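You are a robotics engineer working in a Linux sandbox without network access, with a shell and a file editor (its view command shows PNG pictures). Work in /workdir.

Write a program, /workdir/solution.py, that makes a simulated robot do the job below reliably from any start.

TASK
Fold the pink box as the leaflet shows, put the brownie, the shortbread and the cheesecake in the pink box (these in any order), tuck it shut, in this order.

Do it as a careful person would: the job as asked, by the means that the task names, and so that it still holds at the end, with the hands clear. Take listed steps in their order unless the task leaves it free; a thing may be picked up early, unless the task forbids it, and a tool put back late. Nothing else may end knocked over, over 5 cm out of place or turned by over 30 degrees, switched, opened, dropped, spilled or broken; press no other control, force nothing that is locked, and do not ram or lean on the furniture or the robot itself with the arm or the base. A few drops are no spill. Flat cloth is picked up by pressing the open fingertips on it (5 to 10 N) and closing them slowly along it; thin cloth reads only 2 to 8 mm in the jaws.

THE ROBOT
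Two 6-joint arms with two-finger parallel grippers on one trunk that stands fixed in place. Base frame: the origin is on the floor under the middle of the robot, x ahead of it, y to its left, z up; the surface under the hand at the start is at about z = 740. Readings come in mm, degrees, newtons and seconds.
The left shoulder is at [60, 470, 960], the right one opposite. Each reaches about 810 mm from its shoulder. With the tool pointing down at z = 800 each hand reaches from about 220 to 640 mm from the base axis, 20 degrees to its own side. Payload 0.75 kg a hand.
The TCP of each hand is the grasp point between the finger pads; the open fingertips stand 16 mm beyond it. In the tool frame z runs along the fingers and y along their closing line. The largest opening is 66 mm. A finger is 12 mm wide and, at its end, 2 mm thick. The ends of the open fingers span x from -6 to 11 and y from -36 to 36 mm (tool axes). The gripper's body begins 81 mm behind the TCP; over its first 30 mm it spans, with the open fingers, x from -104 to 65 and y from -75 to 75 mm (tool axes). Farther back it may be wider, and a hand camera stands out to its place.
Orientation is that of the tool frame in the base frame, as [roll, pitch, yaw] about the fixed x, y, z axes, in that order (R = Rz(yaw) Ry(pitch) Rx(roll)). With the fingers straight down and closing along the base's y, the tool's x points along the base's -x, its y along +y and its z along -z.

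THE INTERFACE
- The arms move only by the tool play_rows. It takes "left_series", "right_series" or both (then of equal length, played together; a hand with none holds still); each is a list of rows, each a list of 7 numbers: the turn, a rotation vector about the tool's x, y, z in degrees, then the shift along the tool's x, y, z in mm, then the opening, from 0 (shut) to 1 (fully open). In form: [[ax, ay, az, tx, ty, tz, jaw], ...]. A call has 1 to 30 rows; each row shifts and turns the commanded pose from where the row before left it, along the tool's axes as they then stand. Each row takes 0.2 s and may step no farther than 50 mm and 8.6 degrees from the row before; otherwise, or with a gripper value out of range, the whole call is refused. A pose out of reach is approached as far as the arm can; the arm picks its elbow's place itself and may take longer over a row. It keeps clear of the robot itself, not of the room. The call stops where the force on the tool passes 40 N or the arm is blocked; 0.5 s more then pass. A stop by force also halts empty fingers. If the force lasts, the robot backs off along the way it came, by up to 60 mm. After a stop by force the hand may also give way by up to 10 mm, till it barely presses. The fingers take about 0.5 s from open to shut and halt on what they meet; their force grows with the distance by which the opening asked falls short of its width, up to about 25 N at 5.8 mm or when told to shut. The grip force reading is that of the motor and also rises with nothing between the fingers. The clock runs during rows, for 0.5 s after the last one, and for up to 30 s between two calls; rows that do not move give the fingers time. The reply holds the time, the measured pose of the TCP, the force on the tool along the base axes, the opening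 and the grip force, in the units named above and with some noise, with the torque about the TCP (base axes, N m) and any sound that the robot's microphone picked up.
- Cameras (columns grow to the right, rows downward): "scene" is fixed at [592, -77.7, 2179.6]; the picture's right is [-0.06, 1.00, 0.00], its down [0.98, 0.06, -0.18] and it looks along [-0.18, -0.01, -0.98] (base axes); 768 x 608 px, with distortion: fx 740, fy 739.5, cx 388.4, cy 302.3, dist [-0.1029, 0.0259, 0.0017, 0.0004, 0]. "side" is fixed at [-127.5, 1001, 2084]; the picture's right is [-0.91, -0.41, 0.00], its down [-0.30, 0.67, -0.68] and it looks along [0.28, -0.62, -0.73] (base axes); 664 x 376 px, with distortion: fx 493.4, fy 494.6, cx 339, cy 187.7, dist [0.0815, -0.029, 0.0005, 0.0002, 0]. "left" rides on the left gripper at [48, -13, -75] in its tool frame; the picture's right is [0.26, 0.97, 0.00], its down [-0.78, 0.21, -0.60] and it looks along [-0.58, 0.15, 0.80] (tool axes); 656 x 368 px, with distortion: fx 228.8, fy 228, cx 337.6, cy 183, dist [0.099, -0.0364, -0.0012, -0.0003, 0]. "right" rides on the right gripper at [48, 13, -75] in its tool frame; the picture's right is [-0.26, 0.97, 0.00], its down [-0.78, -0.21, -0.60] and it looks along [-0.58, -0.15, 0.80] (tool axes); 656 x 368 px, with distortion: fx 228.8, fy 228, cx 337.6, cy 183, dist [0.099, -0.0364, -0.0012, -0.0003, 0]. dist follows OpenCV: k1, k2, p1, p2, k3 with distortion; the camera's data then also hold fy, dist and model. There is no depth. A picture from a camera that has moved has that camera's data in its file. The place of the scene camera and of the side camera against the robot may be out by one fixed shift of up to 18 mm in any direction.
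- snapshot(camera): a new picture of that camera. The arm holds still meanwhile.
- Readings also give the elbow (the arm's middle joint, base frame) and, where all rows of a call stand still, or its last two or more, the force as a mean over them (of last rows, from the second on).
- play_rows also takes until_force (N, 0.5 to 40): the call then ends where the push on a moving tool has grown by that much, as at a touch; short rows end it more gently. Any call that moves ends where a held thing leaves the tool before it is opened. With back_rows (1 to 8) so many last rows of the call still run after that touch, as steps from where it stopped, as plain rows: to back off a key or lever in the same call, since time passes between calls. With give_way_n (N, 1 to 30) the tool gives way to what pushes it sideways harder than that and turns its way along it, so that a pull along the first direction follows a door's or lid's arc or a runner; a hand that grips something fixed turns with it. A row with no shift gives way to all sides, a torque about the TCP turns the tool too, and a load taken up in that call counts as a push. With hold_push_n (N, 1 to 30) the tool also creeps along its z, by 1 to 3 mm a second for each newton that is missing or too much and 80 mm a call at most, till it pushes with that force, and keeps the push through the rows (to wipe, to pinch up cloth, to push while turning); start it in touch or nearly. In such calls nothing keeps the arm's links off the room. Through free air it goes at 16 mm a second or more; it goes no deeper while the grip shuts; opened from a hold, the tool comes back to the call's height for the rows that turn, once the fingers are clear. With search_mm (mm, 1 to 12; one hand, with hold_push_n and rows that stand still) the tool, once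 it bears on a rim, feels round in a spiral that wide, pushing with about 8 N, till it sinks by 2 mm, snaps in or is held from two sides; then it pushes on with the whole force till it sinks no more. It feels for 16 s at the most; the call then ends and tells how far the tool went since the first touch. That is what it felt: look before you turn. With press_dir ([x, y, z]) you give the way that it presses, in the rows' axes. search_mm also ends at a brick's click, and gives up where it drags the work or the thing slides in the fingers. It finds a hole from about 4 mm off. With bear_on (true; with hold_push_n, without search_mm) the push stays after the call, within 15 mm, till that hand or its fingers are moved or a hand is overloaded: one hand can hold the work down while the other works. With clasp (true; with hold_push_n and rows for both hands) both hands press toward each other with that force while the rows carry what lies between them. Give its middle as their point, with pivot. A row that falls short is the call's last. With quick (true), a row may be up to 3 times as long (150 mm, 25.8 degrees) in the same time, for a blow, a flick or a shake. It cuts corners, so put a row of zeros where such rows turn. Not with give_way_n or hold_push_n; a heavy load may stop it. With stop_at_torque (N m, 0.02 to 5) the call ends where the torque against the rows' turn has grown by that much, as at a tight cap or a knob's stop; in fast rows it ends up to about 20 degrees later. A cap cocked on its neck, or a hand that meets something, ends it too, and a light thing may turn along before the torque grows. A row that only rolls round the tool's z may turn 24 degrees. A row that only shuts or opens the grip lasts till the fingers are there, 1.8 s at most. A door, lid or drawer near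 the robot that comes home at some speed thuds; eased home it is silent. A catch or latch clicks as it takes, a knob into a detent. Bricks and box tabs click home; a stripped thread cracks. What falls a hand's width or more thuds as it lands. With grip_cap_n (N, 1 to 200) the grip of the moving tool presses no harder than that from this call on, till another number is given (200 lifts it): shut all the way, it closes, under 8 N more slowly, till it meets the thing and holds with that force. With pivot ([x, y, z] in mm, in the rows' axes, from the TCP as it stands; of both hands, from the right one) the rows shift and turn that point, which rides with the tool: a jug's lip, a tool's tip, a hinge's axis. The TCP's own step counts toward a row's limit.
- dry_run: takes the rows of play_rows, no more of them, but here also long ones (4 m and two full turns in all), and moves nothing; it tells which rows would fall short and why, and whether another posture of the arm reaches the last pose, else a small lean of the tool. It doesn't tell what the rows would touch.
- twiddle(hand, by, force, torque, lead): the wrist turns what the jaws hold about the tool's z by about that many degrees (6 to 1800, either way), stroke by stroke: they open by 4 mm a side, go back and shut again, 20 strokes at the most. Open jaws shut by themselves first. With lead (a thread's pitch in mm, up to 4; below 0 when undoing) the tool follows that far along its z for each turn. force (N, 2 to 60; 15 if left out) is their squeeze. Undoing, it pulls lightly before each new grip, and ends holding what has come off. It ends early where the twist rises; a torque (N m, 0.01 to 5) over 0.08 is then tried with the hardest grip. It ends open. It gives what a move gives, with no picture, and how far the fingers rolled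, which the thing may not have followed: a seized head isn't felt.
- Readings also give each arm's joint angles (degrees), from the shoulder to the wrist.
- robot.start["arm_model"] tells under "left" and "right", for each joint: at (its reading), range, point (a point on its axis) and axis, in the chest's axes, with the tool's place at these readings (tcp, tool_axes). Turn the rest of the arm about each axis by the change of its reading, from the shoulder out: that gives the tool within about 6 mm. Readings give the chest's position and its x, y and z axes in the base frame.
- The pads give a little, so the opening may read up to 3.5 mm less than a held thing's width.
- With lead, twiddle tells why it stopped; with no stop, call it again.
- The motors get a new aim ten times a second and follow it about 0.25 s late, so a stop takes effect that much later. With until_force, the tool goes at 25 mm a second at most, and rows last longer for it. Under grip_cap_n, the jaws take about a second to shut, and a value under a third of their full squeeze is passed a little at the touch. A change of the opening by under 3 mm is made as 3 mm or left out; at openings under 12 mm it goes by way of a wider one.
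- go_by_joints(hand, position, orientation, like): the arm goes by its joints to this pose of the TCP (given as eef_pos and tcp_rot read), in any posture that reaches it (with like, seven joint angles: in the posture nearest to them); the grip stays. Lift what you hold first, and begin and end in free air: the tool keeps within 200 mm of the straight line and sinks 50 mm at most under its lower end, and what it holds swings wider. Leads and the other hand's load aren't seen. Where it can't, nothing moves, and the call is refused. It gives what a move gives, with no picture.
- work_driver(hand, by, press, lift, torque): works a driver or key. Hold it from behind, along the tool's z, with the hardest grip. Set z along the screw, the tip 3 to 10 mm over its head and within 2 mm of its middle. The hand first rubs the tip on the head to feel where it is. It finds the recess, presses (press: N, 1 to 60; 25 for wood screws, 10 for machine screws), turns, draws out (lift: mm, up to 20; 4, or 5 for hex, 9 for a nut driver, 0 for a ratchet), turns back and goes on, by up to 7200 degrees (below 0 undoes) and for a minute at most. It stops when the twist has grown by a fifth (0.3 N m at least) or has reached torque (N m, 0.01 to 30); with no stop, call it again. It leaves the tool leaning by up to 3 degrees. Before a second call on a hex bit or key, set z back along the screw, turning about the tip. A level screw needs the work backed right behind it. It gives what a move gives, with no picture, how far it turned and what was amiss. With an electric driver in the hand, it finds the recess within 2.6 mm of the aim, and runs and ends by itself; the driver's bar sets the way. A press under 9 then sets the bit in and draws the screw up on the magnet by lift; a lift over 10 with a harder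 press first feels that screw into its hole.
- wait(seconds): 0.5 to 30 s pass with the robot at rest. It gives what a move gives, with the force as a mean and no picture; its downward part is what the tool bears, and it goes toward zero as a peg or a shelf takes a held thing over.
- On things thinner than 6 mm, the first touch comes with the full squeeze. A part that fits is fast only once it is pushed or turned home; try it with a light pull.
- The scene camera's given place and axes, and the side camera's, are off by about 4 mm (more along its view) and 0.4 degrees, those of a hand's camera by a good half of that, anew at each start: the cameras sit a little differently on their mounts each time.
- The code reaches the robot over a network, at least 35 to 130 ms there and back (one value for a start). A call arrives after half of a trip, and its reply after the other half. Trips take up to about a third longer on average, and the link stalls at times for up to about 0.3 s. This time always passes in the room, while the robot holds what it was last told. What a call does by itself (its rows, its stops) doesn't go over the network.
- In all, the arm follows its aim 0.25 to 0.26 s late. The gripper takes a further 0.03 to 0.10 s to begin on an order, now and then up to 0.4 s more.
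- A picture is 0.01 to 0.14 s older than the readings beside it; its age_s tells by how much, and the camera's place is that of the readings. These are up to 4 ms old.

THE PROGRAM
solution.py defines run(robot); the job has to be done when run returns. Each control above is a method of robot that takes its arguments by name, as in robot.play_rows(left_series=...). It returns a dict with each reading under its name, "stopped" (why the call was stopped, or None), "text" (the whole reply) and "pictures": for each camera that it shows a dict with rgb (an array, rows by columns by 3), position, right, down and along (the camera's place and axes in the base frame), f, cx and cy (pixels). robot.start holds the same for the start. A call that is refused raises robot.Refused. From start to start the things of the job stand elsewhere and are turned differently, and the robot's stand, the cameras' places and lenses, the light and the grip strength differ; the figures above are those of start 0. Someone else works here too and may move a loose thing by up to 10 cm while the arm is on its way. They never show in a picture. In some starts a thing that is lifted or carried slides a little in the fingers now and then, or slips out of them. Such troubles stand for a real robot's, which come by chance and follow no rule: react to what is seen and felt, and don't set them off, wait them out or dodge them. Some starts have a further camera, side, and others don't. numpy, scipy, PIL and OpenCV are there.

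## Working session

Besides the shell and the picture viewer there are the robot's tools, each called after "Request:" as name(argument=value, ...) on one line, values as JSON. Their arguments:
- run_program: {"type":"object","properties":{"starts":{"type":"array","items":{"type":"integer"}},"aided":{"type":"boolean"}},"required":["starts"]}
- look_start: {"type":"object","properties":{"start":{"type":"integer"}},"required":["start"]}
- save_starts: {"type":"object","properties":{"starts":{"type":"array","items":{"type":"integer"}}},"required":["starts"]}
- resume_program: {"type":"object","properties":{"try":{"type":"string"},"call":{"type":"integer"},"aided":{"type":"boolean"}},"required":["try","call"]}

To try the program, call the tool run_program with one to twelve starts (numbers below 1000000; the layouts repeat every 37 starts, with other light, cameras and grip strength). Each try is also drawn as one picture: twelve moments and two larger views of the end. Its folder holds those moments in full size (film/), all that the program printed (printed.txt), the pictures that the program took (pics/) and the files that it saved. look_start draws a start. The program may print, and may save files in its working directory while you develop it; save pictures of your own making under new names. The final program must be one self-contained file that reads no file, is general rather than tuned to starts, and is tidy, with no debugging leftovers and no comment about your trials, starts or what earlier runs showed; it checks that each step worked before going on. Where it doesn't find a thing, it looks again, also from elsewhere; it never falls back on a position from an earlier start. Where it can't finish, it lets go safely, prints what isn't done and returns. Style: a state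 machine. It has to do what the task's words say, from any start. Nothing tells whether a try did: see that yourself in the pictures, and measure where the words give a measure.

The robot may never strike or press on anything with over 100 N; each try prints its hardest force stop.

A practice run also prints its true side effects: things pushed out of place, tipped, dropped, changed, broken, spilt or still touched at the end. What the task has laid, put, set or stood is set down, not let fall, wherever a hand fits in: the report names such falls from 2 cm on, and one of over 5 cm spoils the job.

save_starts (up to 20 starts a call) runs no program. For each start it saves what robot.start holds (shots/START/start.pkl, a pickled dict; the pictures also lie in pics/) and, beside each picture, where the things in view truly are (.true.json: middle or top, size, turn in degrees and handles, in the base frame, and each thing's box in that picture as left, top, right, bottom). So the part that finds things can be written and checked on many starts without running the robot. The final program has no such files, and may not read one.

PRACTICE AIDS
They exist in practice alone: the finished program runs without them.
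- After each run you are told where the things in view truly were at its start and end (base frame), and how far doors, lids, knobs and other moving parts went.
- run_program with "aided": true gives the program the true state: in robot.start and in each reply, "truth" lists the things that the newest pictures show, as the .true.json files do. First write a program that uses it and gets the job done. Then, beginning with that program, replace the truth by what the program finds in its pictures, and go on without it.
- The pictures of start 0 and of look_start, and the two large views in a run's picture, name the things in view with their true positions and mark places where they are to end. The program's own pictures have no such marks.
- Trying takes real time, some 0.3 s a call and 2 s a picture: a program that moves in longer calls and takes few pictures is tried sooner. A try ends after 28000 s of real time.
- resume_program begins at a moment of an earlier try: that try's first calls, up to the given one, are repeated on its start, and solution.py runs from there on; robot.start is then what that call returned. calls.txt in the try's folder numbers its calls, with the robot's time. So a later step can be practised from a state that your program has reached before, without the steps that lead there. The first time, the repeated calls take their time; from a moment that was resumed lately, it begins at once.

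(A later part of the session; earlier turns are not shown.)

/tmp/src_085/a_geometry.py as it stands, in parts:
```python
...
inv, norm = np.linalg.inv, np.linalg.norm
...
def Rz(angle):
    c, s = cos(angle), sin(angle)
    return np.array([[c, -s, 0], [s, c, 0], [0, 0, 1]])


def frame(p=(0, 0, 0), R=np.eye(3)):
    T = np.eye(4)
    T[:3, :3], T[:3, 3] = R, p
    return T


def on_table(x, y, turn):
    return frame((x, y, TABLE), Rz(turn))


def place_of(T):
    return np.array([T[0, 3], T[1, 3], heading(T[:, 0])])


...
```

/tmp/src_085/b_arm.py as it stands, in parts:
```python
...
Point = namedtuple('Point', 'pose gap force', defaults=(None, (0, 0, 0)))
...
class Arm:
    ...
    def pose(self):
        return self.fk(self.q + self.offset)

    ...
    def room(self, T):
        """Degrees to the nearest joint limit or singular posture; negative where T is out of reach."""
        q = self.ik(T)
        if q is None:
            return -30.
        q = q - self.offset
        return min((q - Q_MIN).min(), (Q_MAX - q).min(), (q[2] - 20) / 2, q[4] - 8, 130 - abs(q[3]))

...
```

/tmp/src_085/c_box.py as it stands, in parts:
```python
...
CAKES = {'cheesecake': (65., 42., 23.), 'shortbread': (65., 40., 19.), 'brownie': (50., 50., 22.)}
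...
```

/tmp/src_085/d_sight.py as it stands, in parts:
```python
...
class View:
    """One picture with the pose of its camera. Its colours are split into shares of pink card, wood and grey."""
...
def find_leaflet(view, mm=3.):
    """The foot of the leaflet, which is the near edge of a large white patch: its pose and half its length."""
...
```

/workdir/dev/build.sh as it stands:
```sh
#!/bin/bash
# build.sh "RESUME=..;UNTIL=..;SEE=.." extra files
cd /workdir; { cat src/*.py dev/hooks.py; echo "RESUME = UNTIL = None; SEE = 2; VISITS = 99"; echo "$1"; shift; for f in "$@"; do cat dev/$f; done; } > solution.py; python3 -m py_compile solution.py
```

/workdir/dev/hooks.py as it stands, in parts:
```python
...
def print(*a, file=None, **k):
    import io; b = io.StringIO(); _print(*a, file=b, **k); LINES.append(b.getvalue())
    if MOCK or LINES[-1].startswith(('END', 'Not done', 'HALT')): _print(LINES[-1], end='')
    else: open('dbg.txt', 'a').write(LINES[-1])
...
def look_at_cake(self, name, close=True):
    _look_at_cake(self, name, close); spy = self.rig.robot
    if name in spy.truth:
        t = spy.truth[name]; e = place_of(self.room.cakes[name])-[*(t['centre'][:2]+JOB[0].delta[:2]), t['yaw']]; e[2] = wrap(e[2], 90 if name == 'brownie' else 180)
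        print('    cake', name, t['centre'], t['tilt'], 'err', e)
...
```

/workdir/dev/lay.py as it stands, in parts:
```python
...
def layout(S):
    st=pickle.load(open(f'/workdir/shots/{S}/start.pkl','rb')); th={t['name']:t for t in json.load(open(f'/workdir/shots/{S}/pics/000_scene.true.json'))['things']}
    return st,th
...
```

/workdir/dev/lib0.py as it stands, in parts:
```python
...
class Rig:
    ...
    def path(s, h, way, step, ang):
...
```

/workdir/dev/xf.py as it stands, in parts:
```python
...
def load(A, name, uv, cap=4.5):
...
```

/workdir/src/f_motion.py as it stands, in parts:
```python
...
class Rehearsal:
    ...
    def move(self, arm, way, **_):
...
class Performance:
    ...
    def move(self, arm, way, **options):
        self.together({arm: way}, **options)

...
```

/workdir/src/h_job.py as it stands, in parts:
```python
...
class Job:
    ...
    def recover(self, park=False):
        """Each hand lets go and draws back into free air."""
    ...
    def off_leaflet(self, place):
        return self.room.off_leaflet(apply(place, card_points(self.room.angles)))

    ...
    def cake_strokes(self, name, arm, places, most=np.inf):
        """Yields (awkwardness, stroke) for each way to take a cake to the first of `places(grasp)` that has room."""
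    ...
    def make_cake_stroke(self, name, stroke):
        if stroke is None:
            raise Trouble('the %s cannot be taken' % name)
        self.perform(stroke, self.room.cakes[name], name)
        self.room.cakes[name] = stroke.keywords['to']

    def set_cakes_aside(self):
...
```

```bash
cd /workdir && python3 - <<'E'
import pickle,glob
for f in sorted(glob.glob('/workdir/runs/08[0-9]_start*/dyn.pkl')):
    D=pickle.load(open(f,'rb')); out=[]
    for i,d in enumerate(D[1:-3],1):
        for h in ('left','right'):
            a=d['arms'][h]; p=D[i-1]['arms'][h]
            if round(a['gap'],1) in (43,35,33) and p['gap']>55 and a['pos'][2]<790 and not any(a['force']):
                s=[]
                for e in D[i:i+4]:
                    b=e['arms'][h]
                    if b['gap']==a['gap'] or len(s)<2 or s[-1][0]==a['gap']: s.append((b['gap'],b['w'],b['gf']))
                out.append('%.1fs '%(d['t']-D[i-1]['t'])+'/'.join('%d:%.1f,%.1f'%x for x in s))
    if out: print(f.split('/')[-2],' | '.join(out))
E
```

```text
081_start1 4.0s 43:42.1,0.1/43:42.1,0.0/43:42.1,0.0/58:58.1,0.0 | 3.9s 43:45.1,2.4/43:45.1,2.2/43:45.1,2.1/43:45.1,1.8 | 3.8s 33:33.8,4.3/33:33.8,4.5/33:33.8,3.7/33:33.8,4.0
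081_start2 4.2s 35:35.8,3.9/35:35.8,3.6/35:35.8,3.6/50:49.9,0.0 | 4.0s 43:44.2,0.1/43:44.2,0.2/43:44.2,0.0/43:44.2,0.0 | 4.0s 43:43.8,2.8/43:43.8,3.3/43:43.5,2.9/43:43.5,2.6
081_start23 5.6s 33:32.5,0.1/33:32.5,0.2/33:32.5,0.1/33:32.5,0.1
081_start5 4.4s 35:38.5,2.3/35:38.3,2.7/35:38.3,2.5/35:38.3,2.8 | 5.6s 33:33.0,0.1/33:33.0,0.1/33:33.0,0.0/33:33.0,0.1
082_start1 3.9s 43:45.1,2.3/43:44.8,2.2/43:45.1,1.7/43:44.8,2.5 | 4.0s 33:34.3,3.3/33:34.3,3.0/33:34.3,3.1/33:34.3,3.0 | 6.7s 33:33.2,0.1/33:33.2,0.1/33:33.2,0.0/33:33.2,0.0
082_start10 4.3s 33:34.5,3.1/33:34.5,3.5/33:34.5,3.1/33:34.5,3.2 | 3.8s 43:43.5,1.7/43:43.8,2.6/43:43.8,2.5/43:43.8,2.8 | 3.9s 35:36.6,2.7/35:36.6,2.8/35:36.6,2.9/35:36.6,2.6 | 6.7s 33:33.0,0.1/33:33.0,0.1/33:33.0,0.0/33:33.0,0.1 | 6.7s 33:32.7,0.1/33:32.7,0.0/33:32.7,0.0/33:32.7,0.2 | 5.6s 33:32.7,0.1/33:32.7,0.1/33:32.7,0.0/33:32.7,0.1 | 5.7s 33:33.0,0.1/33:33.0,0.0/33:33.0,0.1/33:33.0,0.1 | 5.7s 33:33.6,0.0/33:33.6,0.1/33:33.6,0.0/33:33.6,0.0 | 5.7s 33:33.3,0.1/33:33.3,0.1/33:33.3,0.0/33:33.3,0.0 | 5.7s 33:33.3,0.0/33:33.3,0.0/33:33.3,0.1/33:33.3,0.1 | 6.6s 33:33.0,0.0/33:33.0,0.0/33:33.0,0.1/33:33.0,0.1 | 3.8s 35:36.6,4.2/35:36.3,3.3/35:36.3,3.3/35:36.3,3.7 | 3.9s 33:36.3,1.8/33:36.0,0.9/33:36.0,1.6/33:36.0,1.4 | 3.8s 43:44.4,3.1/43:44.4,2.1/43:44.4,1.9/43:44.4,2.7
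082_start17 4.0s 43:44.5,2.6/43:44.1,2.7/43:44.1,3.3/58:58.1,0.0 | 4.2s 35:39.0,2.6/35:39.0,2.8/35:39.0,2.6/50:49.9,0.2
082_start24 4.0s 35:36.5,3.5/35:36.5,2.8/35:36.5,3.4/35:36.5,2.8 | 8.1s 43:42.6,3.7/43:41.4,0.0/43:41.4,0.0/43:41.4,0.1 | 7.6s 43:41.8,0.3/43:41.4,0.1/43:41.4,0.0/43:41.4,0.1 | 7.6s 43:51.7,2.6/43:43.7,0.1/43:43.7,0.1/43:43.7,0.1 | 4.0s 43:44.8,2.1/43:44.8,2.8/43:44.8,2.0/43:44.8,2.1 | 4.0s 33:34.2,2.9/33:34.2,4.0/33:34.2,3.6/33:34.2,3.7
082_start3 4.0s 33:35.1,2.4/33:35.1,2.6/33:35.1,2.4/33:35.1,3.0
083_start1 3.9s 43:45.1,2.2/33:45.1,2.2 | 4.1s 33:33.5,4.2/23:33.5,4.1
083_start10 4.2s 33:34.8,2.8/23:34.8,2.5 | 3.8s 43:44.4,2.3/33:44.4,2.6 | 3.9s 35:37.2,2.3/25:37.2,2.3
083_start16 3.9s 43:44.3,2.6/33:44.3,2.7 | 4.6s 35:33.5,0.1/25:25.6,0.0 | 5.6s 35:34.6,0.5/25:25.7,1.1 | 4.6s 35:34.7,0.1/25:24.8,0.1 | 4.1s 35:38.7,2.4/25:38.7,1.6
083_start17 4.1s 43:43.7,3.3/33:43.7,3.0 | 4.4s 35:39.0,2.6/25:39.0,2.8
083_start24 3.8s 35:37.2,2.7/25:37.2,3.4 | 4.0s 43:44.8,2.2/33:44.8,2.1 | 4.0s 33:34.6,3.5/23:34.6,3.5
083_start3 5.0s 33:31.9,1.0/23:24.7,2.1 | 3.8s 43:45.2,2.2/33:45.2,1.9 | 4.8s 33:33.1,0.6/23:23.2,0.1 | 4.4s 33:36.5,1.7/23:36.5,3.0 | 4.5s 35:39.6,1.7/25:39.6,2.2 | 3.8s 35:35.3,4.2/25:35.3,4.4
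083_start5 4.5s 35:39.2,2.7/25:39.2,2.6
084_start1 4.6s 43:44.3,2.8/33:44.3,2.5 | 4.6s 33:35.6,2.4/23:35.6,2.4 | 6.7s 33:32.9,0.0/33:32.7,0.0/33:32.7,0.0/33:32.7,0.0 | 4.7s 35:37.0,3.3/25:37.0,3.3 | 4.8s 33:35.1,2.2/23:35.1,2.5 | 4.9s 43:44.0,2.6/33:44.0,2.9
084_start10 5.3s 33:34.2,2.9/23:34.5,2.8 | 5.3s 43:45.0,2.1/33:45.0,2.0 | 4.8s 35:36.6,3.3/25:36.6,3.1
084_start16 4.8s 43:43.7,2.6/33:43.7,3.2 | 5.3s 35:38.3,3.7/25:38.5,3.7 | 4.7s 35:37.1,3.0/25:37.1,2.1
084_start17 4.6s 43:41.3,1.5/43:43.7,2.9/33:43.7,2.4 | 5.2s 35:41.0,1.8/25:41.0,2.2
084_start24 4.9s 35:35.3,4.7/25:35.3,4.6 | 4.7s 43:44.1,2.6/33:44.1,2.4 | 4.8s 33:34.6,3.2/23:34.6,2.7
084_start3 5.0s 33:32.6,6.3/33:32.8,6.7/23:33.1,5.3 | 4.7s 43:43.7,3.0/43:43.6,2.8/33:43.6,3.5 | 5.7s 35:37.3,5.7/25:37.3,5.9 | 4.8s 35:36.4,3.6/25:36.4,3.6
085_start1 4.6s 43:43.7,2.6/33:43.7,2.9 | 4.7s 33:35.6,2.6/23:35.6,2.3 | 6.8s 33:33.2,0.0/33:33.2,0.0/33:33.2,0.0/33:33.2,0.0 | 4.6s 35:38.9,1.9/25:35.4,5.4 | 4.8s 33:35.1,2.5/23:35.1,2.4 | 5.3s 43:44.0,2.1/33:44.0,2.9
085_start10 5.2s 33:34.8,3.2/23:34.8,2.6 | 4.7s 43:44.4,7.7/43:44.4,2.5/33:44.4,2.4 | 5.3s 35:36.9,2.6/25:36.9,2.5
085_start16 4.7s 43:44.5,2.2/33:44.5,2.4 | 5.0s 35:38.9,2.5/25:38.9,3.2 | 4.8s 35:37.3,2.8/25:37.3,2.4
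085_start17 5.3s 43:44.1,3.2/33:44.1,2.8 | 5.0s 35:39.0,3.4/25:38.6,2.4
085_start24 4.6s 35:35.3,4.4/25:35.3,4.5 | 4.6s 43:44.1,2.5/33:44.1,2.9 | 5.0s 33:35.0,2.6/23:35.0,2.1
085_start3 4.9s 33:33.5,4.5/23:33.5,4.8 | 4.6s 43:44.3,2.7/33:44.3,2.6 | 5.2s 35:40.0,2.9/25:40.0,2.4 | 4.6s 35:36.0,3.6/25:36.0,3.4 | 5.7s 33:33.3,0.1/33:33.3,0.0/33:33.3,0.0/33:33.3,0.1 | 4.8s 35:36.4,3.6/25:36.4,3.5 | 5.0s 33:35.3,2.7/23:35.3,2.5 | 4.6s 43:44.5,2.1/33:44.5,2.4
086_start10 5.0s 33:35.1,2.5/23:35.1,2.9 | 4.5s 43:43.8,2.6/43:43.8,2.6/33:44.1,3.1 | 4.7s 35:36.6,3.0/25:36.6,3.2 | 6.6s 33:33.3,0.1/33:33.3,0.0/33:33.3,0.0/33:33.3,0.0 | 5.1s 35:36.3,3.9/25:36.3,4.0 | 4.9s 33:33.3,1.4/33:33.9,2.1/23:33.9,2.4 | 5.1s 43:44.1,3.1/33:44.1,2.5
086_start17 5.3s 43:44.5,2.5/33:44.1,2.3 | 5.0s 35:38.6,2.4/25:38.6,2.9 | 6.7s 33:32.8,0.0/33:32.8,0.1/33:32.8,0.0/33:32.8,0.0 | 6.8s 33:32.8,0.0/33:32.8,0.0/33:32.8,0.0/33:32.8,0.0 | 4.7s 35:34.3,0.8/35:32.8,15.3/25:33.1,4.4 | 5.6s 33:34.7,3.0/23:34.7,3.0 | 4.9s 43:45.6,1.7/33:45.6,1.8
086_start19 4.8s 43:43.7,2.8/33:43.5,2.3 | 5.6s 33:32.7,0.1/33:32.7,0.1/33:32.7,0.0/33:32.7,0.0 | 4.6s 35:36.5,2.9/25:36.5,3.5 | 4.8s 33:34.6,2.9/23:34.6,3.0 | 4.6s 43:44.1,2.7/33:44.1,2.7
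086_start24 4.6s 35:35.7,4.2/25:35.7,4.0 | 4.6s 43:44.1,2.8/33:44.1,2.7 | 4.8s 33:34.6,2.7/23:34.6,3.3 | 6.5s 33:32.7,0.1/33:32.7,0.1/33:32.7,0.1/33:32.7,0.1 | 4.4s 35:37.2,2.3/25:37.2,2.1 | 5.0s 33:35.3,3.0/23:35.3,2.6 | 4.8s 43:44.5,2.9/33:44.5,2.8
086_start26 4.6s 35:35.9,3.5/25:35.9,3.8 | 4.8s 43:44.2,2.5/33:44.2,2.8 | 6.6s 33:32.8,0.1/33:32.8,0.2/33:32.8,0.0/33:32.8,0.0 | 4.8s 35:36.8,3.1/25:36.8,2.8 | 4.6s 33:34.6,3.4/23:34.6,3.6 | 4.5s 43:44.2,2.2/33:44.3,2.5
086_start30 4.5s 33:34.2,3.9/23:33.9,4.4 | 6.7s 33:32.8,0.1/33:32.8,0.1/33:32.8,0.0/33:32.8,0.1 | 4.8s 35:37.1,2.5/25:37.1,2.5 | 4.5s 33:33.9,3.2/23:33.9,3.7 | 4.7s 43:44.4,2.5/33:44.4,3.1
086_start31 4.6s 43:44.2,2.5/33:44.2,1.8 | 5.5s 33:32.6,0.1/33:32.6,0.0/33:32.6,0.1/33:32.6,0.2 | 4.6s 35:36.4,3.5/25:36.4,3.4 | 4.8s 33:35.4,2.5/23:35.4,2.6 | 4.6s 43:44.2,3.0/33:44.2,2.6
086_start4 4.9s 35:37.7,2.0/25:37.7,1.8 | 5.2s 43:45.9,2.0/33:45.9,1.5 | 5.0s 33:35.1,2.7/23:35.1,2.3 | 5.7s 33:33.3,0.0/33:33.3,0.1/33:33.3,0.0/33:33.3,0.0 | 5.7s 33:32.9,0.0/33:32.9,0.0/33:32.9,0.1/33:32.9,0.0
```

```bash
cd /workdir && ls -t dev | head -70 | tr '\n' ' '; echo; grep -l "cake" runs/0[0-7]*/solution.py | sed 's/_start.*//' | uniq | tr '\n' ' '; echo; for r in $(ls -d runs/0[0-8]*_start* | awk -F_ '!s[$1]++'); do h=$(grep -n -E "grip=(2|3|4|5)\b|cap=(2|3|4|5)\b|grip_cap_n=(2|3|4|5)\b" $r/solution.py | grep -v squeez | head -2 | cut -d: -f2- | tr -s ' ' | cut -c1-150); [ -n "$h" ] && echo "$h" | md5sum | cut -c1-4 | tr '\n' ' ' && echo "$r $h"; done | awk '!s[$1]++' | head -30
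```

```text
tr.py mk.py hooks.py lay.py zm.py fz.py cl.py lg.py ob.py mock2.py ck1.py stn.py sh.py ed.py h3.py dy.py h4.py tmpflat.py h2.py h1.py build.sh g6.py t1.py t2.py g5.py g4.py g3.py g2.py g1.py f22.py xf.py f21.py f20.py f19.py f17.py f18.py f16.py f15.py f14.py f13.py f12.py f11.py f10.py s8.py f9.py f8.py s7.py f7.py base.py rig.py f6.py f5.py s6.py f4.py s5.py s4.py f3.py s3.py opt.py top.py f2.py s2.py dr.py dq.py devtools.py mock.py f1.py flat.py mk.sh e3.py 
runs/062 runs/063 runs/064 runs/065 runs/066 runs/067 runs/068 runs/069 runs/070 runs/071 runs/072 runs/073 runs/074 runs/075 runs/076 runs/077 runs/078 runs/079 
6378 runs/062_start23 def load(A, name, uv, cap=4.5):
3ebb runs/082_start1  do.move(arm, [Point(grasp, width - 7)], rest=10, grip=3)
4087 runs/084_start1  do.move(arm, [Point(astride, width + 7)] * 5 + [grasp] * 2 + [Point(grasp, width - 7)], rest=8, grip=3)
```

```bash
cd /workdir && python3 - <<'E'
import sys; sys.path.insert(0,'dev'); from ed import *
sub(G,'''    do.move(arm, [Point(astride, width + 7)] * 5 + [grasp] * 2 + [Point(grasp, width - 7)], rest=8, grip=3)
    do.move(arm, [Point(grasp, width - 17)], rest=4)
''','''    do.move(arm, [Point(astride, width + 7)] * 5 + [grasp] * 2 + [Point(grasp, 0)], rest=12, grip=3)
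''')
E
cat > dev/x1.py <<'E'
def experiment(job):
    for s in ('survey the table', 'calibrate the arms'): job.states[s]()
    import random; random.seed(int(job.left.pose[0, 3]*10)); spy = job.rig.robot
    f = spy._r.play_rows
    def play(**k):
        r = f(**k)
        if k.get('grip_cap_n') == 3 or r['stopped']: print('    G', spy.n+1, r['stopped'], r['left_grip_width'], r['left_gripper_force'], r['right_grip_width'], r['right_gripper_force'])
        return r
    spy._r = type('R', (), dict(play_rows=staticmethod(play), snapshot=staticmethod(spy._r.snapshot), wait=staticmethod(spy._r.wait)))
    try:
        while not job.set_cakes_aside(): pass
    except Trouble as t: print('Trouble', t); job.recover()
    for k in range(7):
        for name in CAKES:
            try:
                job.eyes.look_at_cake(name, close=False); cake = job.room.cakes[name]
                st = next(job.cake_strokes(name, job.left, [cake]))[1]
                job.room.cakes[name] = cake = cake @ frame((0, random.uniform(-3, 3), 0), Rz(random.uniform(-7, 7)))
                job.make_cake_stroke(name, partial(st, to=cake))
            except (Trouble, StopIteration) as t: print('Trouble', t); job.recover()
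    job.recover(park=True)
E
dev/build.sh "SEE=2" x1.py
```

```text
(no output)
```

Request:
run_program(starts=[17,3,16,40])

```text
start 17: the program ran to its end; ended at 796 s after 381 calls; force stops 0; side effects: none; picture: runs/087_start17/film.png
truly, at the start (base frame, mm): pink box middle [436.0, -129.0, 741.0], turned 143.0 degrees; brownie middle [329.0, 134.0, 751.0], turned -77.0 degrees; pink box inside top [435.0, -131.0, 743.0], turned 143.0 degrees; shortbread middle [440.0, 207.0, 749.0], turned -77.0 degrees; cheesecake middle [616.0, 141.0, 751.0], turned -109.0 degrees; pink box right front ear middle [416.0, 39.0, 741.0], turned to -0.0 degrees (shut 90.0, open 0.0); pink box inner wall middle [544.0, 14.0, 741.0], turned to -0.0 degrees (shut 90.0, open 0.0); pink box wall top middle [527.0, -8.0, 741.0], turned to -0.0 degrees (shut 90.0, open 0.0); pink box right side middle [342.0, -59.0, 741.0], turned to 0.0 degrees (shut 90.0, open 0.0); pink box front wall middle [509.0, -32.0, 741.0], turned to -0.0 degrees (shut 90.0, open 0.0); pink box right back ear middle [269.0, -157.0, 741.0], turned to 0.0 degrees (shut 90.0, open 0.0); pink box back wall middle [363.0, -227.0, 741.0], turned to -0.0 degrees (shut 90.0, open 0.0); pink box right lid wing middle [205.0, -260.0, 741.0], turned to 0.0 degrees (shut 90.0, open 0.0); pink box lid middle [293.0, -321.0, 741.0], turned to 0.0 degrees (shut 90.0, open 0.0); pink box left front ear middle [603.0, -102.0, 741.0], turned to -0.0 degrees (shut 90.0, open 0.0); pink box left side middle [530.0, -200.0, 741.0], turned to 0.0 degrees (shut 90.0, open 0.0)
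truly, at the end (base frame, mm): pink box middle [436.0, -129.0, 741.0], turned 143.0 degrees; brownie middle [331.0, 220.0, 751.0], turned -61.0 degrees; pink box inside top [435.0, -131.0, 743.0], turned 143.0 degrees; shortbread middle [436.0, 201.0, 749.0], turned -71.0 degrees; cheesecake middle [559.0, 189.0, 751.0], turned -102.0 degrees; pink box lid flap middle [225.0, -411.0, 741.0], turned to 0.0 degrees (shut 90.0, open 0.0); pink box left lid wing middle [376.0, -388.0, 741.0], turned to 0.0 degrees (shut 90.0, open 0.0); pink box lid middle [293.0, -321.0, 741.0], turned to 0.0 degrees (shut 90.0, open 0.0); pink box right lid wing middle [205.0, -260.0, 741.0], turned to 0.0 degrees (shut 90.0, open 0.0); pink box left back ear middle [457.0, -297.0, 741.0], turned to 0.0 degrees (shut 90.0, open 0.0); pink box back wall middle [363.0, -227.0, 741.0], turned to -0.0 degrees (shut 90.0, open 0.0); pink box right back ear middle [269.0, -157.0, 741.0], turned to 0.0 degrees (shut 90.0, open 0.0)
truly, parts that move: pink box right front ear turns from 90 (shut) to 0 (open) degrees: -0 at the start, -0 to -0 on the way, -0 at the end; pink box inner wall turns from 90 (shut) to 0 (open) degrees: -0 at the start, -0 to -0 on the way, -0 at the end; pink box wall top turns from 90 (shut) to 0 (open) degrees: -0 at the start, -0 to -0 on the way, -0 at the end; pink box right side turns from 90 (shut) to 0 (open) degrees: 0 at the start, 0 to 0 on the way, 0 at the end; pink box front wall turns from 90 (shut) to 0 (open) degrees: -0 at the start, -0 to -0 on the way, -0 at the end; pink box right back ear turns from 90 (shut) to 0 (open) degrees: 0 at the start, 0 to 0 on the way, 0 at the end; pink box back wall turns from 90 (shut) to 0 (open) degrees: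 -0 at the start, -0 to -0 on the way, -0 at the end; pink box right lid wing turns from 90 (shut) to 0 (open) degrees: 0 at the start, 0 to 0 on the way, 0 at the end
END survey the table troubles 1 visits 0 0 calls 381 sim 796 real 347 cpu 25

start 3: the program ran to its end; ended at 865 s after 409 calls; force stops 0; side effects: none; picture: runs/087_start3/film.png
truly, at the start (base frame, mm): pink box middle [353.0, -283.0, 741.0], turned 177.0 degrees; brownie middle [332.0, 76.0, 751.0], turned 149.0 degrees; pink box inside top [353.0, -285.0, 743.0], turned 177.0 degrees; shortbread middle [510.0, 84.0, 749.0], turned -118.0 degrees; cheesecake middle [572.0, -79.0, 751.0], turned -32.0 degrees; pink box inner wall middle [362.0, -104.0, 741.0], turned to 0.0 degrees (shut 90.0, open 0.0); pink box wall top middle [361.0, -132.0, 741.0], turned to -0.0 degrees (shut 90.0, open 0.0); pink box back wall middle [347.0, -405.0, 741.0], turned to -0.0 degrees (shut 90.0, open 0.0); pink box right side middle [236.0, -277.0, 741.0], turned to 0.0 degrees (shut 90.0, open 0.0); pink box right back ear middle [230.0, -399.0, 741.0], turned to 0.0 degrees (shut 90.0, open 0.0); pink box front wall middle [359.0, -161.0, 741.0], turned to -0.0 degrees (shut 90.0, open 0.0); pink box left side middle [470.0, -289.0, 741.0], turned to 0.0 degrees (shut 90.0, open 0.0); pink box right front ear middle [243.0, -155.0, 741.0], turned to -0.0 degrees (shut 90.0, open 0.0); pink box left back ear middle [464.0, -411.0, 741.0], turned to 0.0 degrees (shut 90.0, open 0.0); pink box left front ear middle [476.0, -167.0, 741.0], turned to -0.0 degrees (shut 90.0, open 0.0); pink box lid middle [341.0, -522.0, 741.0], turned to 0.0 degrees (shut 90.0, open 0.0)
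truly, at the end (base frame, mm): pink box middle [353.0, -283.0, 741.0], turned 177.0 degrees; brownie middle [334.0, 221.0, 751.0], turned 161.0 degrees; pink box inside top [353.0, -285.0, 743.0], turned 177.0 degrees; shortbread middle [499.0, 212.0, 749.0], turned -107.0 degrees; cheesecake middle [426.0, 294.0, 751.0], turned 10.0 degrees; pink box right lid wing middle [234.0, -520.0, 741.0], turned to 0.0 degrees (shut 90.0, open 0.0); pink box lid middle [341.0, -522.0, 741.0], turned to 0.0 degrees (shut 90.0, open 0.0); pink box right back ear middle [230.0, -399.0, 741.0], turned to 0.0 degrees (shut 90.0, open 0.0); pink box back wall middle [347.0, -405.0, 741.0], turned to -0.0 degrees (shut 90.0, open 0.0); pink box lid flap middle [335.0, -634.0, 741.0], turned to 0.0 degrees (shut 90.0, open 0.0); pink box left lid wing middle [448.0, -531.0, 741.0], turned to 0.0 degrees (shut 90.0, open 0.0); pink box left back ear middle [464.0, -411.0, 741.0], turned to 0.0 degrees (shut 90.0, open 0.0); pink box right side middle [236.0, -277.0, 741.0], turned to 0.0 degrees (shut 90.0, open 0.0); pink box left side middle [470.0, -289.0, 741.0], turned to 0.0 degrees (shut 90.0, open 0.0); steel bell bracket middle [509.0, 700.0, 779.0], turned -90.0 degrees; brass vane wheel middle [624.0, 580.0, 805.0], turned -90.0 degrees
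truly, parts that move: pink box inner wall turns from 90 (shut) to 0 (open) degrees: 0 at the start, 0 to 0 on the way, 0 at the end; pink box wall top turns from 90 (shut) to 0 (open) degrees: -0 at the start, -0 to -0 on the way, -0 at the end; pink box back wall turns from 90 (shut) to 0 (open) degrees: -0 at the start, -0 to -0 on the way, -0 at the end; pink box right side turns from 90 (shut) to 0 (open) degrees: 0 at the start, 0 to 0 on the way, 0 at the end; pink box right back ear turns from 90 (shut) to 0 (open) degrees: 0 at the start, 0 to 0 on the way, 0 at the end; pink box front wall turns from 90 (shut) to 0 (open) degrees: -0 at the start, -0 to -0 on the way, -0 at the end; pink box left side turns from 90 (shut) to 0 (open) degrees: 0 at the start, 0 to 0 on the way, 0 at the end; pink box right front ear turns from 90 (shut) to 0 (open) degrees: -0 at the start, -0 to -0 on the way, -0 at the end
END survey the table troubles 0 visits 0 0 calls 409 sim 865 real 392 cpu 35

start 16: the program ran to its end; ended at 692 s after 363 calls; force stops 0; side effects: none; picture: runs/087_start16/film.png
truly, at the start (base frame, mm): pink box middle [363.0, -134.0, 741.0], turned 146.0 degrees; brownie middle [313.0, 125.0, 751.0], turned 6.0 degrees; pink box inside top [362.0, -135.0, 743.0], turned 146.0 degrees; shortbread middle [378.0, 209.0, 749.0], turned -156.0 degrees; cheesecake middle [615.0, 99.0, 751.0], turned 53.0 degrees; pink box right side middle [266.0, -68.0, 741.0], turned to 0.0 degrees (shut 90.0, open 0.0); pink box back wall middle [294.0, -235.0, 741.0], turned to -0.0 degrees (shut 90.0, open 0.0); pink box front wall middle [431.0, -32.0, 741.0], turned to -0.0 degrees (shut 90.0, open 0.0); pink box right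 back ear middle [198.0, -169.0, 741.0], turned to 0.0 degrees (shut 90.0, open 0.0); pink box right front ear middle [334.0, 33.0, 741.0], turned to -0.0 degrees (shut 90.0, open 0.0); pink box left side middle [460.0, -199.0, 741.0], turned to 0.0 degrees (shut 90.0, open 0.0); pink box wall top middle [447.0, -8.0, 741.0], turned to -0.0 degrees (shut 90.0, open 0.0); pink box inner wall middle [463.0, 15.0, 741.0], turned to -0.0 degrees (shut 90.0, open 0.0); pink box left back ear middle [392.0, -300.0, 741.0], turned to 0.0 degrees (shut 90.0, open 0.0); pink box left front ear middle [528.0, -98.0, 741.0], turned to -0.0 degrees (shut 90.0, open 0.0); pink box lid middle [229.0, -332.0, 741.0], turned to -0.0 degrees (shut 90.0, open 0.0)
truly, at the end (base frame, mm): pink box middle [363.0, -134.0, 741.0], turned 146.0 degrees; brownie middle [340.0, 309.0, 751.0], turned 28.0 degrees; pink box inside top [362.0, -135.0, 743.0], turned 146.0 degrees; shortbread middle [380.0, 212.0, 749.0], turned -167.0 degrees; cheesecake middle [629.0, 85.0, 751.0], turned -9.0 degrees; pink box left lid wing middle [316.0, -395.0, 741.0], turned to 0.0 degrees (shut 90.0, open 0.0); pink box lid flap middle [166.0, -425.0, 741.0], turned to 0.0 degrees (shut 90.0, open 0.0); pink box lid middle [229.0, -332.0, 741.0], turned to -0.0 degrees (shut 90.0, open 0.0); pink box left back ear middle [392.0, -300.0, 741.0], turned to 0.0 degrees (shut 90.0, open 0.0); pink box back wall middle [294.0, -235.0, 741.0], turned to -0.0 degrees (shut 90.0, open 0.0); pink box right lid wing middle [138.0, -275.0, 741.0], turned to 0.0 degrees (shut 90.0, open 0.0); pink box right back ear middle [198.0, -169.0, 741.0], turned to 0.0 degrees (shut 90.0, open 0.0); pink box left side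 middle [460.0, -199.0, 741.0], turned to 0.0 degrees (shut 90.0, open 0.0); brass vane wheel middle [624.0, 680.0, 805.0], turned -90.0 degrees
truly, parts that move: pink box right side turns from 90 (shut) to 0 (open) degrees: 0 at the start, 0 to 0 on the way, 0 at the end; pink box back wall turns from 90 (shut) to 0 (open) degrees: -0 at the start, -0 to -0 on the way, -0 at the end; pink box front wall turns from 90 (shut) to 0 (open) degrees: -0 at the start, -0 to -0 on the way, -0 at the end; pink box right back ear turns from 90 (shut) to 0 (open) degrees: 0 at the start, 0 to 0 on the way, 0 at the end; pink box right front ear turns from 90 (shut) to 0 (open) degrees: -0 at the start, -0 to -0 on the way, -0 at the end; pink box left side turns from 90 (shut) to 0 (open) degrees: 0 at the start, 0 to 0 on the way, 0 at the end; pink box wall top turns from 90 (shut) to 0 (open) degrees: -0 at the start, -0 to -0 on the way, -0 at the end; pink box inner wall turns from 90 (shut) to 0 (open) degrees: -0 at the start, -0 to -0 on the way, -0 at the end
END survey the table troubles 3 visits 0 0 calls 363 sim 692 real 329 cpu 30

start 40: the program ran to its end; ended at 877 s after 426 calls; force stops 0; side effects: none; picture: runs/087_start40/film.png
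truly, at the start (base frame, mm): pink box middle [353.0, -283.0, 741.0], turned 177.0 degrees; brownie middle [332.0, 76.0, 751.0], turned 149.0 degrees; pink box inside top [353.0, -285.0, 743.0], turned 177.0 degrees; shortbread middle [510.0, 84.0, 749.0], turned -118.0 degrees; cheesecake middle [572.0, -79.0, 751.0], turned -32.0 degrees; pink box back wall middle [347.0, -405.0, 741.0], turned to -0.0 degrees (shut 90.0, open 0.0); pink box left side middle [470.0, -289.0, 741.0], turned to 0.0 degrees (shut 90.0, open 0.0); pink box left back ear middle [464.0, -411.0, 741.0], turned to 0.0 degrees (shut 90.0, open 0.0); pink box inner wall middle [362.0, -104.0, 741.0], turned to 0.0 degrees (shut 90.0, open 0.0); pink box right side middle [236.0, -277.0, 741.0], turned to 0.0 degrees (shut 90.0, open 0.0); pink box front wall middle [359.0, -161.0, 741.0], turned to -0.0 degrees (shut 90.0, open 0.0); pink box right back ear middle [230.0, -399.0, 741.0], turned to 0.0 degrees (shut 90.0, open 0.0); pink box wall top middle [361.0, -132.0, 741.0], turned to -0.0 degrees (shut 90.0, open 0.0); pink box right front ear middle [243.0, -155.0, 741.0], turned to -0.0 degrees (shut 90.0, open 0.0); pink box left front ear middle [476.0, -167.0, 741.0], turned to -0.0 degrees (shut 90.0, open 0.0); pink box lid middle [341.0, -522.0, 741.0], turned to 0.0 degrees (shut 90.0, open 0.0)
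truly, at the end (base frame, mm): pink box middle [353.0, -283.0, 741.0], turned 177.0 degrees; brownie middle [341.0, 208.0, 751.0], turned 178.0 degrees; pink box inside top [353.0, -285.0, 743.0], turned 177.0 degrees; shortbread middle [492.0, 216.0, 749.0], turned -110.0 degrees; cheesecake middle [429.0, 362.0, 751.0], turned 14.0 degrees; pink box right lid wing middle [234.0, -520.0, 741.0], turned to 0.0 degrees (shut 90.0, open 0.0); pink box lid middle [341.0, -522.0, 741.0], turned to 0.0 degrees (shut 90.0, open 0.0); pink box right back ear middle [230.0, -399.0, 741.0], turned to 0.0 degrees (shut 90.0, open 0.0); pink box back wall middle [347.0, -405.0, 741.0], turned to -0.0 degrees (shut 90.0, open 0.0); pink box lid flap middle [335.0, -634.0, 741.0], turned to 0.0 degrees (shut 90.0, open 0.0); pink box left lid wing middle [448.0, -531.0, 741.0], turned to 0.0 degrees (shut 90.0, open 0.0); pink box left back ear middle [464.0, -411.0, 741.0], turned to 0.0 degrees (shut 90.0, open 0.0); pink box right side middle [236.0, -277.0, 741.0], turned to 0.0 degrees (shut 90.0, open 0.0); pink box left side middle [470.0, -289.0, 741.0], turned to 0.0 degrees (shut 90.0, open 0.0); steel bell bracket middle [509.0, 700.0, 779.0], turned -90.0 degrees; brass vane wheel middle [624.0, 580.0, 805.0], turned -90.0 degrees
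truly, parts that move: pink box back wall turns from 90 (shut) to 0 (open) degrees: -0 at the start, -0 to -0 on the way, -0 at the end; pink box left side turns from 90 (shut) to 0 (open) degrees: 0 at the start, 0 to 0 on the way, 0 at the end; pink box left back ear turns from 90 (shut) to 0 (open) degrees: 0 at the start, 0 to 0 on the way, 0 at the end; pink box inner wall turns from 90 (shut) to 0 (open) degrees: 0 at the start, 0 to 0 on the way, 0 at the end; pink box right side turns from 90 (shut) to 0 (open) degrees: 0 at the start, 0 to 0 on the way, 0 at the end; pink box front wall turns from 90 (shut) to 0 (open) degrees: -0 at the start, -0 to -0 on the way, -0 at the end; pink box right back ear turns from 90 (shut) to 0 (open) degrees: 0 at the start, 0 to 0 on the way, 0 at the end; pink box wall top turns from 90 (shut) to 0 (open) degrees: -0 at the start, -0 to -0 on the way, -0 at the end
END survey the table troubles 0 visits 0 0 calls 426 sim 877 real 398 cpu 35
```

```bash
cd /workdir && for s in 17 3 16 40; do echo "## $s"; grep -E "^    G|Trouble|width" runs/087_start$s/dbg.txt | sed 's/    G [0-9]* None//; s/66.0 0.[0-9]$//; s/65.9 0.[0-9]$//; s/    width [0-9.]* />/' | tr '\n' ' ' | cut -c1-1500; echo; done
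```

```text
## 17
 43.7 3.3  >43.7  38.6 3.2      G 73 stopped in row 18 (left hand): the held thing left the tool; the commanded pose is now the measured one 10.1 0.1  >0.0 Trouble the cheesecake slipped out of the fingers  39.0 1.8  >39.0  35.1 2.7  >35.1  44.5 3.3  >44.1  37.4 2.0  >37.4  36.3 2.1  >35.9  44.1 2.6  >44.1  36.7 2.8  >36.7  35.9 1.6  >35.9  44.5 2.4  >46.0  36.3 2.9  >36.3  35.5 2.4  >35.5  43.7 3.0  >45.2  37.1 2.3  >37.1  34.3 3.5  >34.3  45.2 2.4  >45.2  38.2 1.6  >38.2  34.7 2.9  >34.7  45.2 3.3  >45.2  38.2 2.1  >38.2  36.3 1.9  >36.3  44.5 2.3  >44.5 

## 3
 34.6 3.0 66.1 0.0 >34.6  44.3 3.0 66.1 0.1 >44.3  66.1 0.1 40.0 1.7 >40.1  37.3 2.6 66.1 0.1 >37.1  38.3 2.1 66.1 0.1 >38.3  33.5 3.9 66.1 0.1 >33.5  44.6 2.1 66.1 0.1 >44.5  36.4 2.7 66.1 0.0 >36.4  35.6 2.2 66.1 0.0 >35.6  42.5 4.0 66.1 0.0 >42.3  38.0 2.3 66.1 0.0 >38.0  35.1 2.7 66.1 0.1 >34.9  45.5 2.9 66.1 0.2 >45.5  36.2 3.0 66.1 0.1 >36.2  33.7 4.0 66.1 0.0 >33.7  43.4 3.5 66.1 0.1 >43.4  38.2 2.6 66.1 0.1 >38.0  34.4 4.0 66.1 0.0 >34.4  46.4 2.1 66.1 0.0 >46.4  36.7 2.7 66.1 0.0 >36.7  35.1 3.2 66.1 0.1 >34.9  44.5 1.9 66.1 0.0 >44.5  38.3 2.6 66.1 0.1 >38.2  35.6 3.1 66.1 0.1 >35.6  44.3 2.3 66.1 0.1 >44.3 

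## 16
 43.7 2.2 66.1 0.0 >43.7 Trouble the cheesecake is no longer there  40.7 3.9 66.1 0.1     G 82 stopped in row 4 (left hand): the held thing left the tool; the commanded pose is now the measured one 23.9 0.0 66.1 0.0 >0.0 Trouble the cheesecake slipped out of the fingers  33.8 3.6 66.1 0.1 >33.8  44.5 2.8 66.1 0.0 >44.3  34.6 5.2 66.1 0.1 >34.0  34.0 3.4 66.1 0.0 >34.0  44.1 2.3 66.1 0.0 >44.1  34.6 3.0 66.1 0.1 >34.6  36.7 2.0 66.1 0.1 >36.5  44.6 2.4 66.1 0.2 >44.6 Trouble the left arm cannot reach that far  35.6 2.8 66.1 0.0 >35.6  44.3 2.5 66.1 0.0 >44.3  34.6 3.1 66.1 0.2 >34.6  34.2 3.7 66.1 0.1 >34.2  44.6 2.2 66.1 0.1 >44.6  33.5 4.1 66.1 0.0 >33.5  34.7 2.8 66.1 0.0 >34.6  44.5 2.4 66.1 0.2 >44.5  34.9 2.6 66.1 0.0 >34.9  32.8 5.1 66.1 0.1 >32.6  44.8 2.7 66.1 0.0 >44.8 

## 40
 34.0 3.6  >34.0  43.8 2.8  >43.7  65.8 0.1 40.9 2.1 >36.7  37.0 2.5  >37.0  37.8 1.6  >37.8  34.6 3.4  >34.6  44.2 2.1  >44.2  35.8 3.3  >35.8  34.3 3.2  >34.2  44.7 2.4  >44.7  37.0 2.5  >37.0  34.4 3.6  >34.4  44.9 2.2  >44.9  36.5 2.8  >36.5  35.6 1.9  >35.6  45.1 2.5  >44.9  35.8 3.6  >35.8  33.7 4.3  >33.7  42.0 4.2  >42.0  36.1 3.6  >36.1  35.1 3.1  >35.1  44.7 2.4  >44.7  37.0 3.0  >37.0  35.1 2.4  >35.1  44.9 2.4  >44.9 
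```

```bash
cd /workdir && dev/build.sh "SEE=2" && cat > /tmp/t2.py <<'E'
import sys; sys.path.insert(0,'/workdir/dev'); from stn import *; from lay import layout
for S in range(37):
    st,th=layout(S); b=th['pink box']; v=View(st['pictures']['scene']); job.room.leaflet=find_leaflet(v); job.room.box=on_table(*b['centre'][:2],b['yaw']-90)
    job.room.cakes={n:on_table(*th[n]['centre'][:2],th[n]['yaw']) for n in CAKES}; out=[]
    for n,c in job.room.cakes.items():
        a=[next(job.cake_strokes(n,arm,[c]),(999,))[0] for arm in (job.left,)]
        if a[0]>30: out.append((n[:5],place_of(c).round(),round(norm((c[:3,3]-job.left.shoulder)[:2])),round(a[0]),round(next(job.cake_strokes(n,job.right,[c]),(999,))[0]), 'leaflet %.0f'%job.room.off_leaflet(c[None,:3,3])))
    if out: print(S,*out)
E
python3 /tmp/t2.py
```

```text
3 ('chees', array([572., -79., -32.]), 751, 999, 60, 'leaflet 78')
4 ('short', array([ 480.,  -10., -171.]), 638, 40, 15, 'leaflet 146')
5 ('chees', array([ 648.,  286., -109.]), 616, 32, 999, 'leaflet 194')
6 ('chees', array([ 626.,   87., -130.]), 683, 999, 999, 'leaflet 87')
9 ('chees', array([ 639.,  284., -113.]), 608, 32, 999, 'leaflet 194')
10 ('chees', array([503., -15.,  -1.]), 657, 40, 30, 'leaflet 128')
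11 ('brown', array([599.,  27.,  22.]), 698, 46, 93, 'leaflet 162')
13 ('short', array([652., 140.,  83.]), 678, 110, 999, 'leaflet 100')
15 ('chees', array([659., 113., 102.]), 697, 86, 999, 'leaflet 188')
16 ('chees', array([615.,  99.,  53.]), 668, 130, 999, 'leaflet 137')
17 ('chees', array([ 616.,  141., -109.]), 646, 60, 999, 'leaflet 77')
28 ('short', array([572.,  90.,  61.]), 638, 60, 999, 'leaflet 66')
29 ('chees', array([ 463.,    9., -135.]), 612, 32, 15, 'leaflet 270')
32 ('brown', array([652.,  94.,  30.]), 701, 60, 999, 'leaflet 192')
35 ('chees', array([ 593.,  102., -157.]), 648, 50, 999, 'leaflet 143')
```

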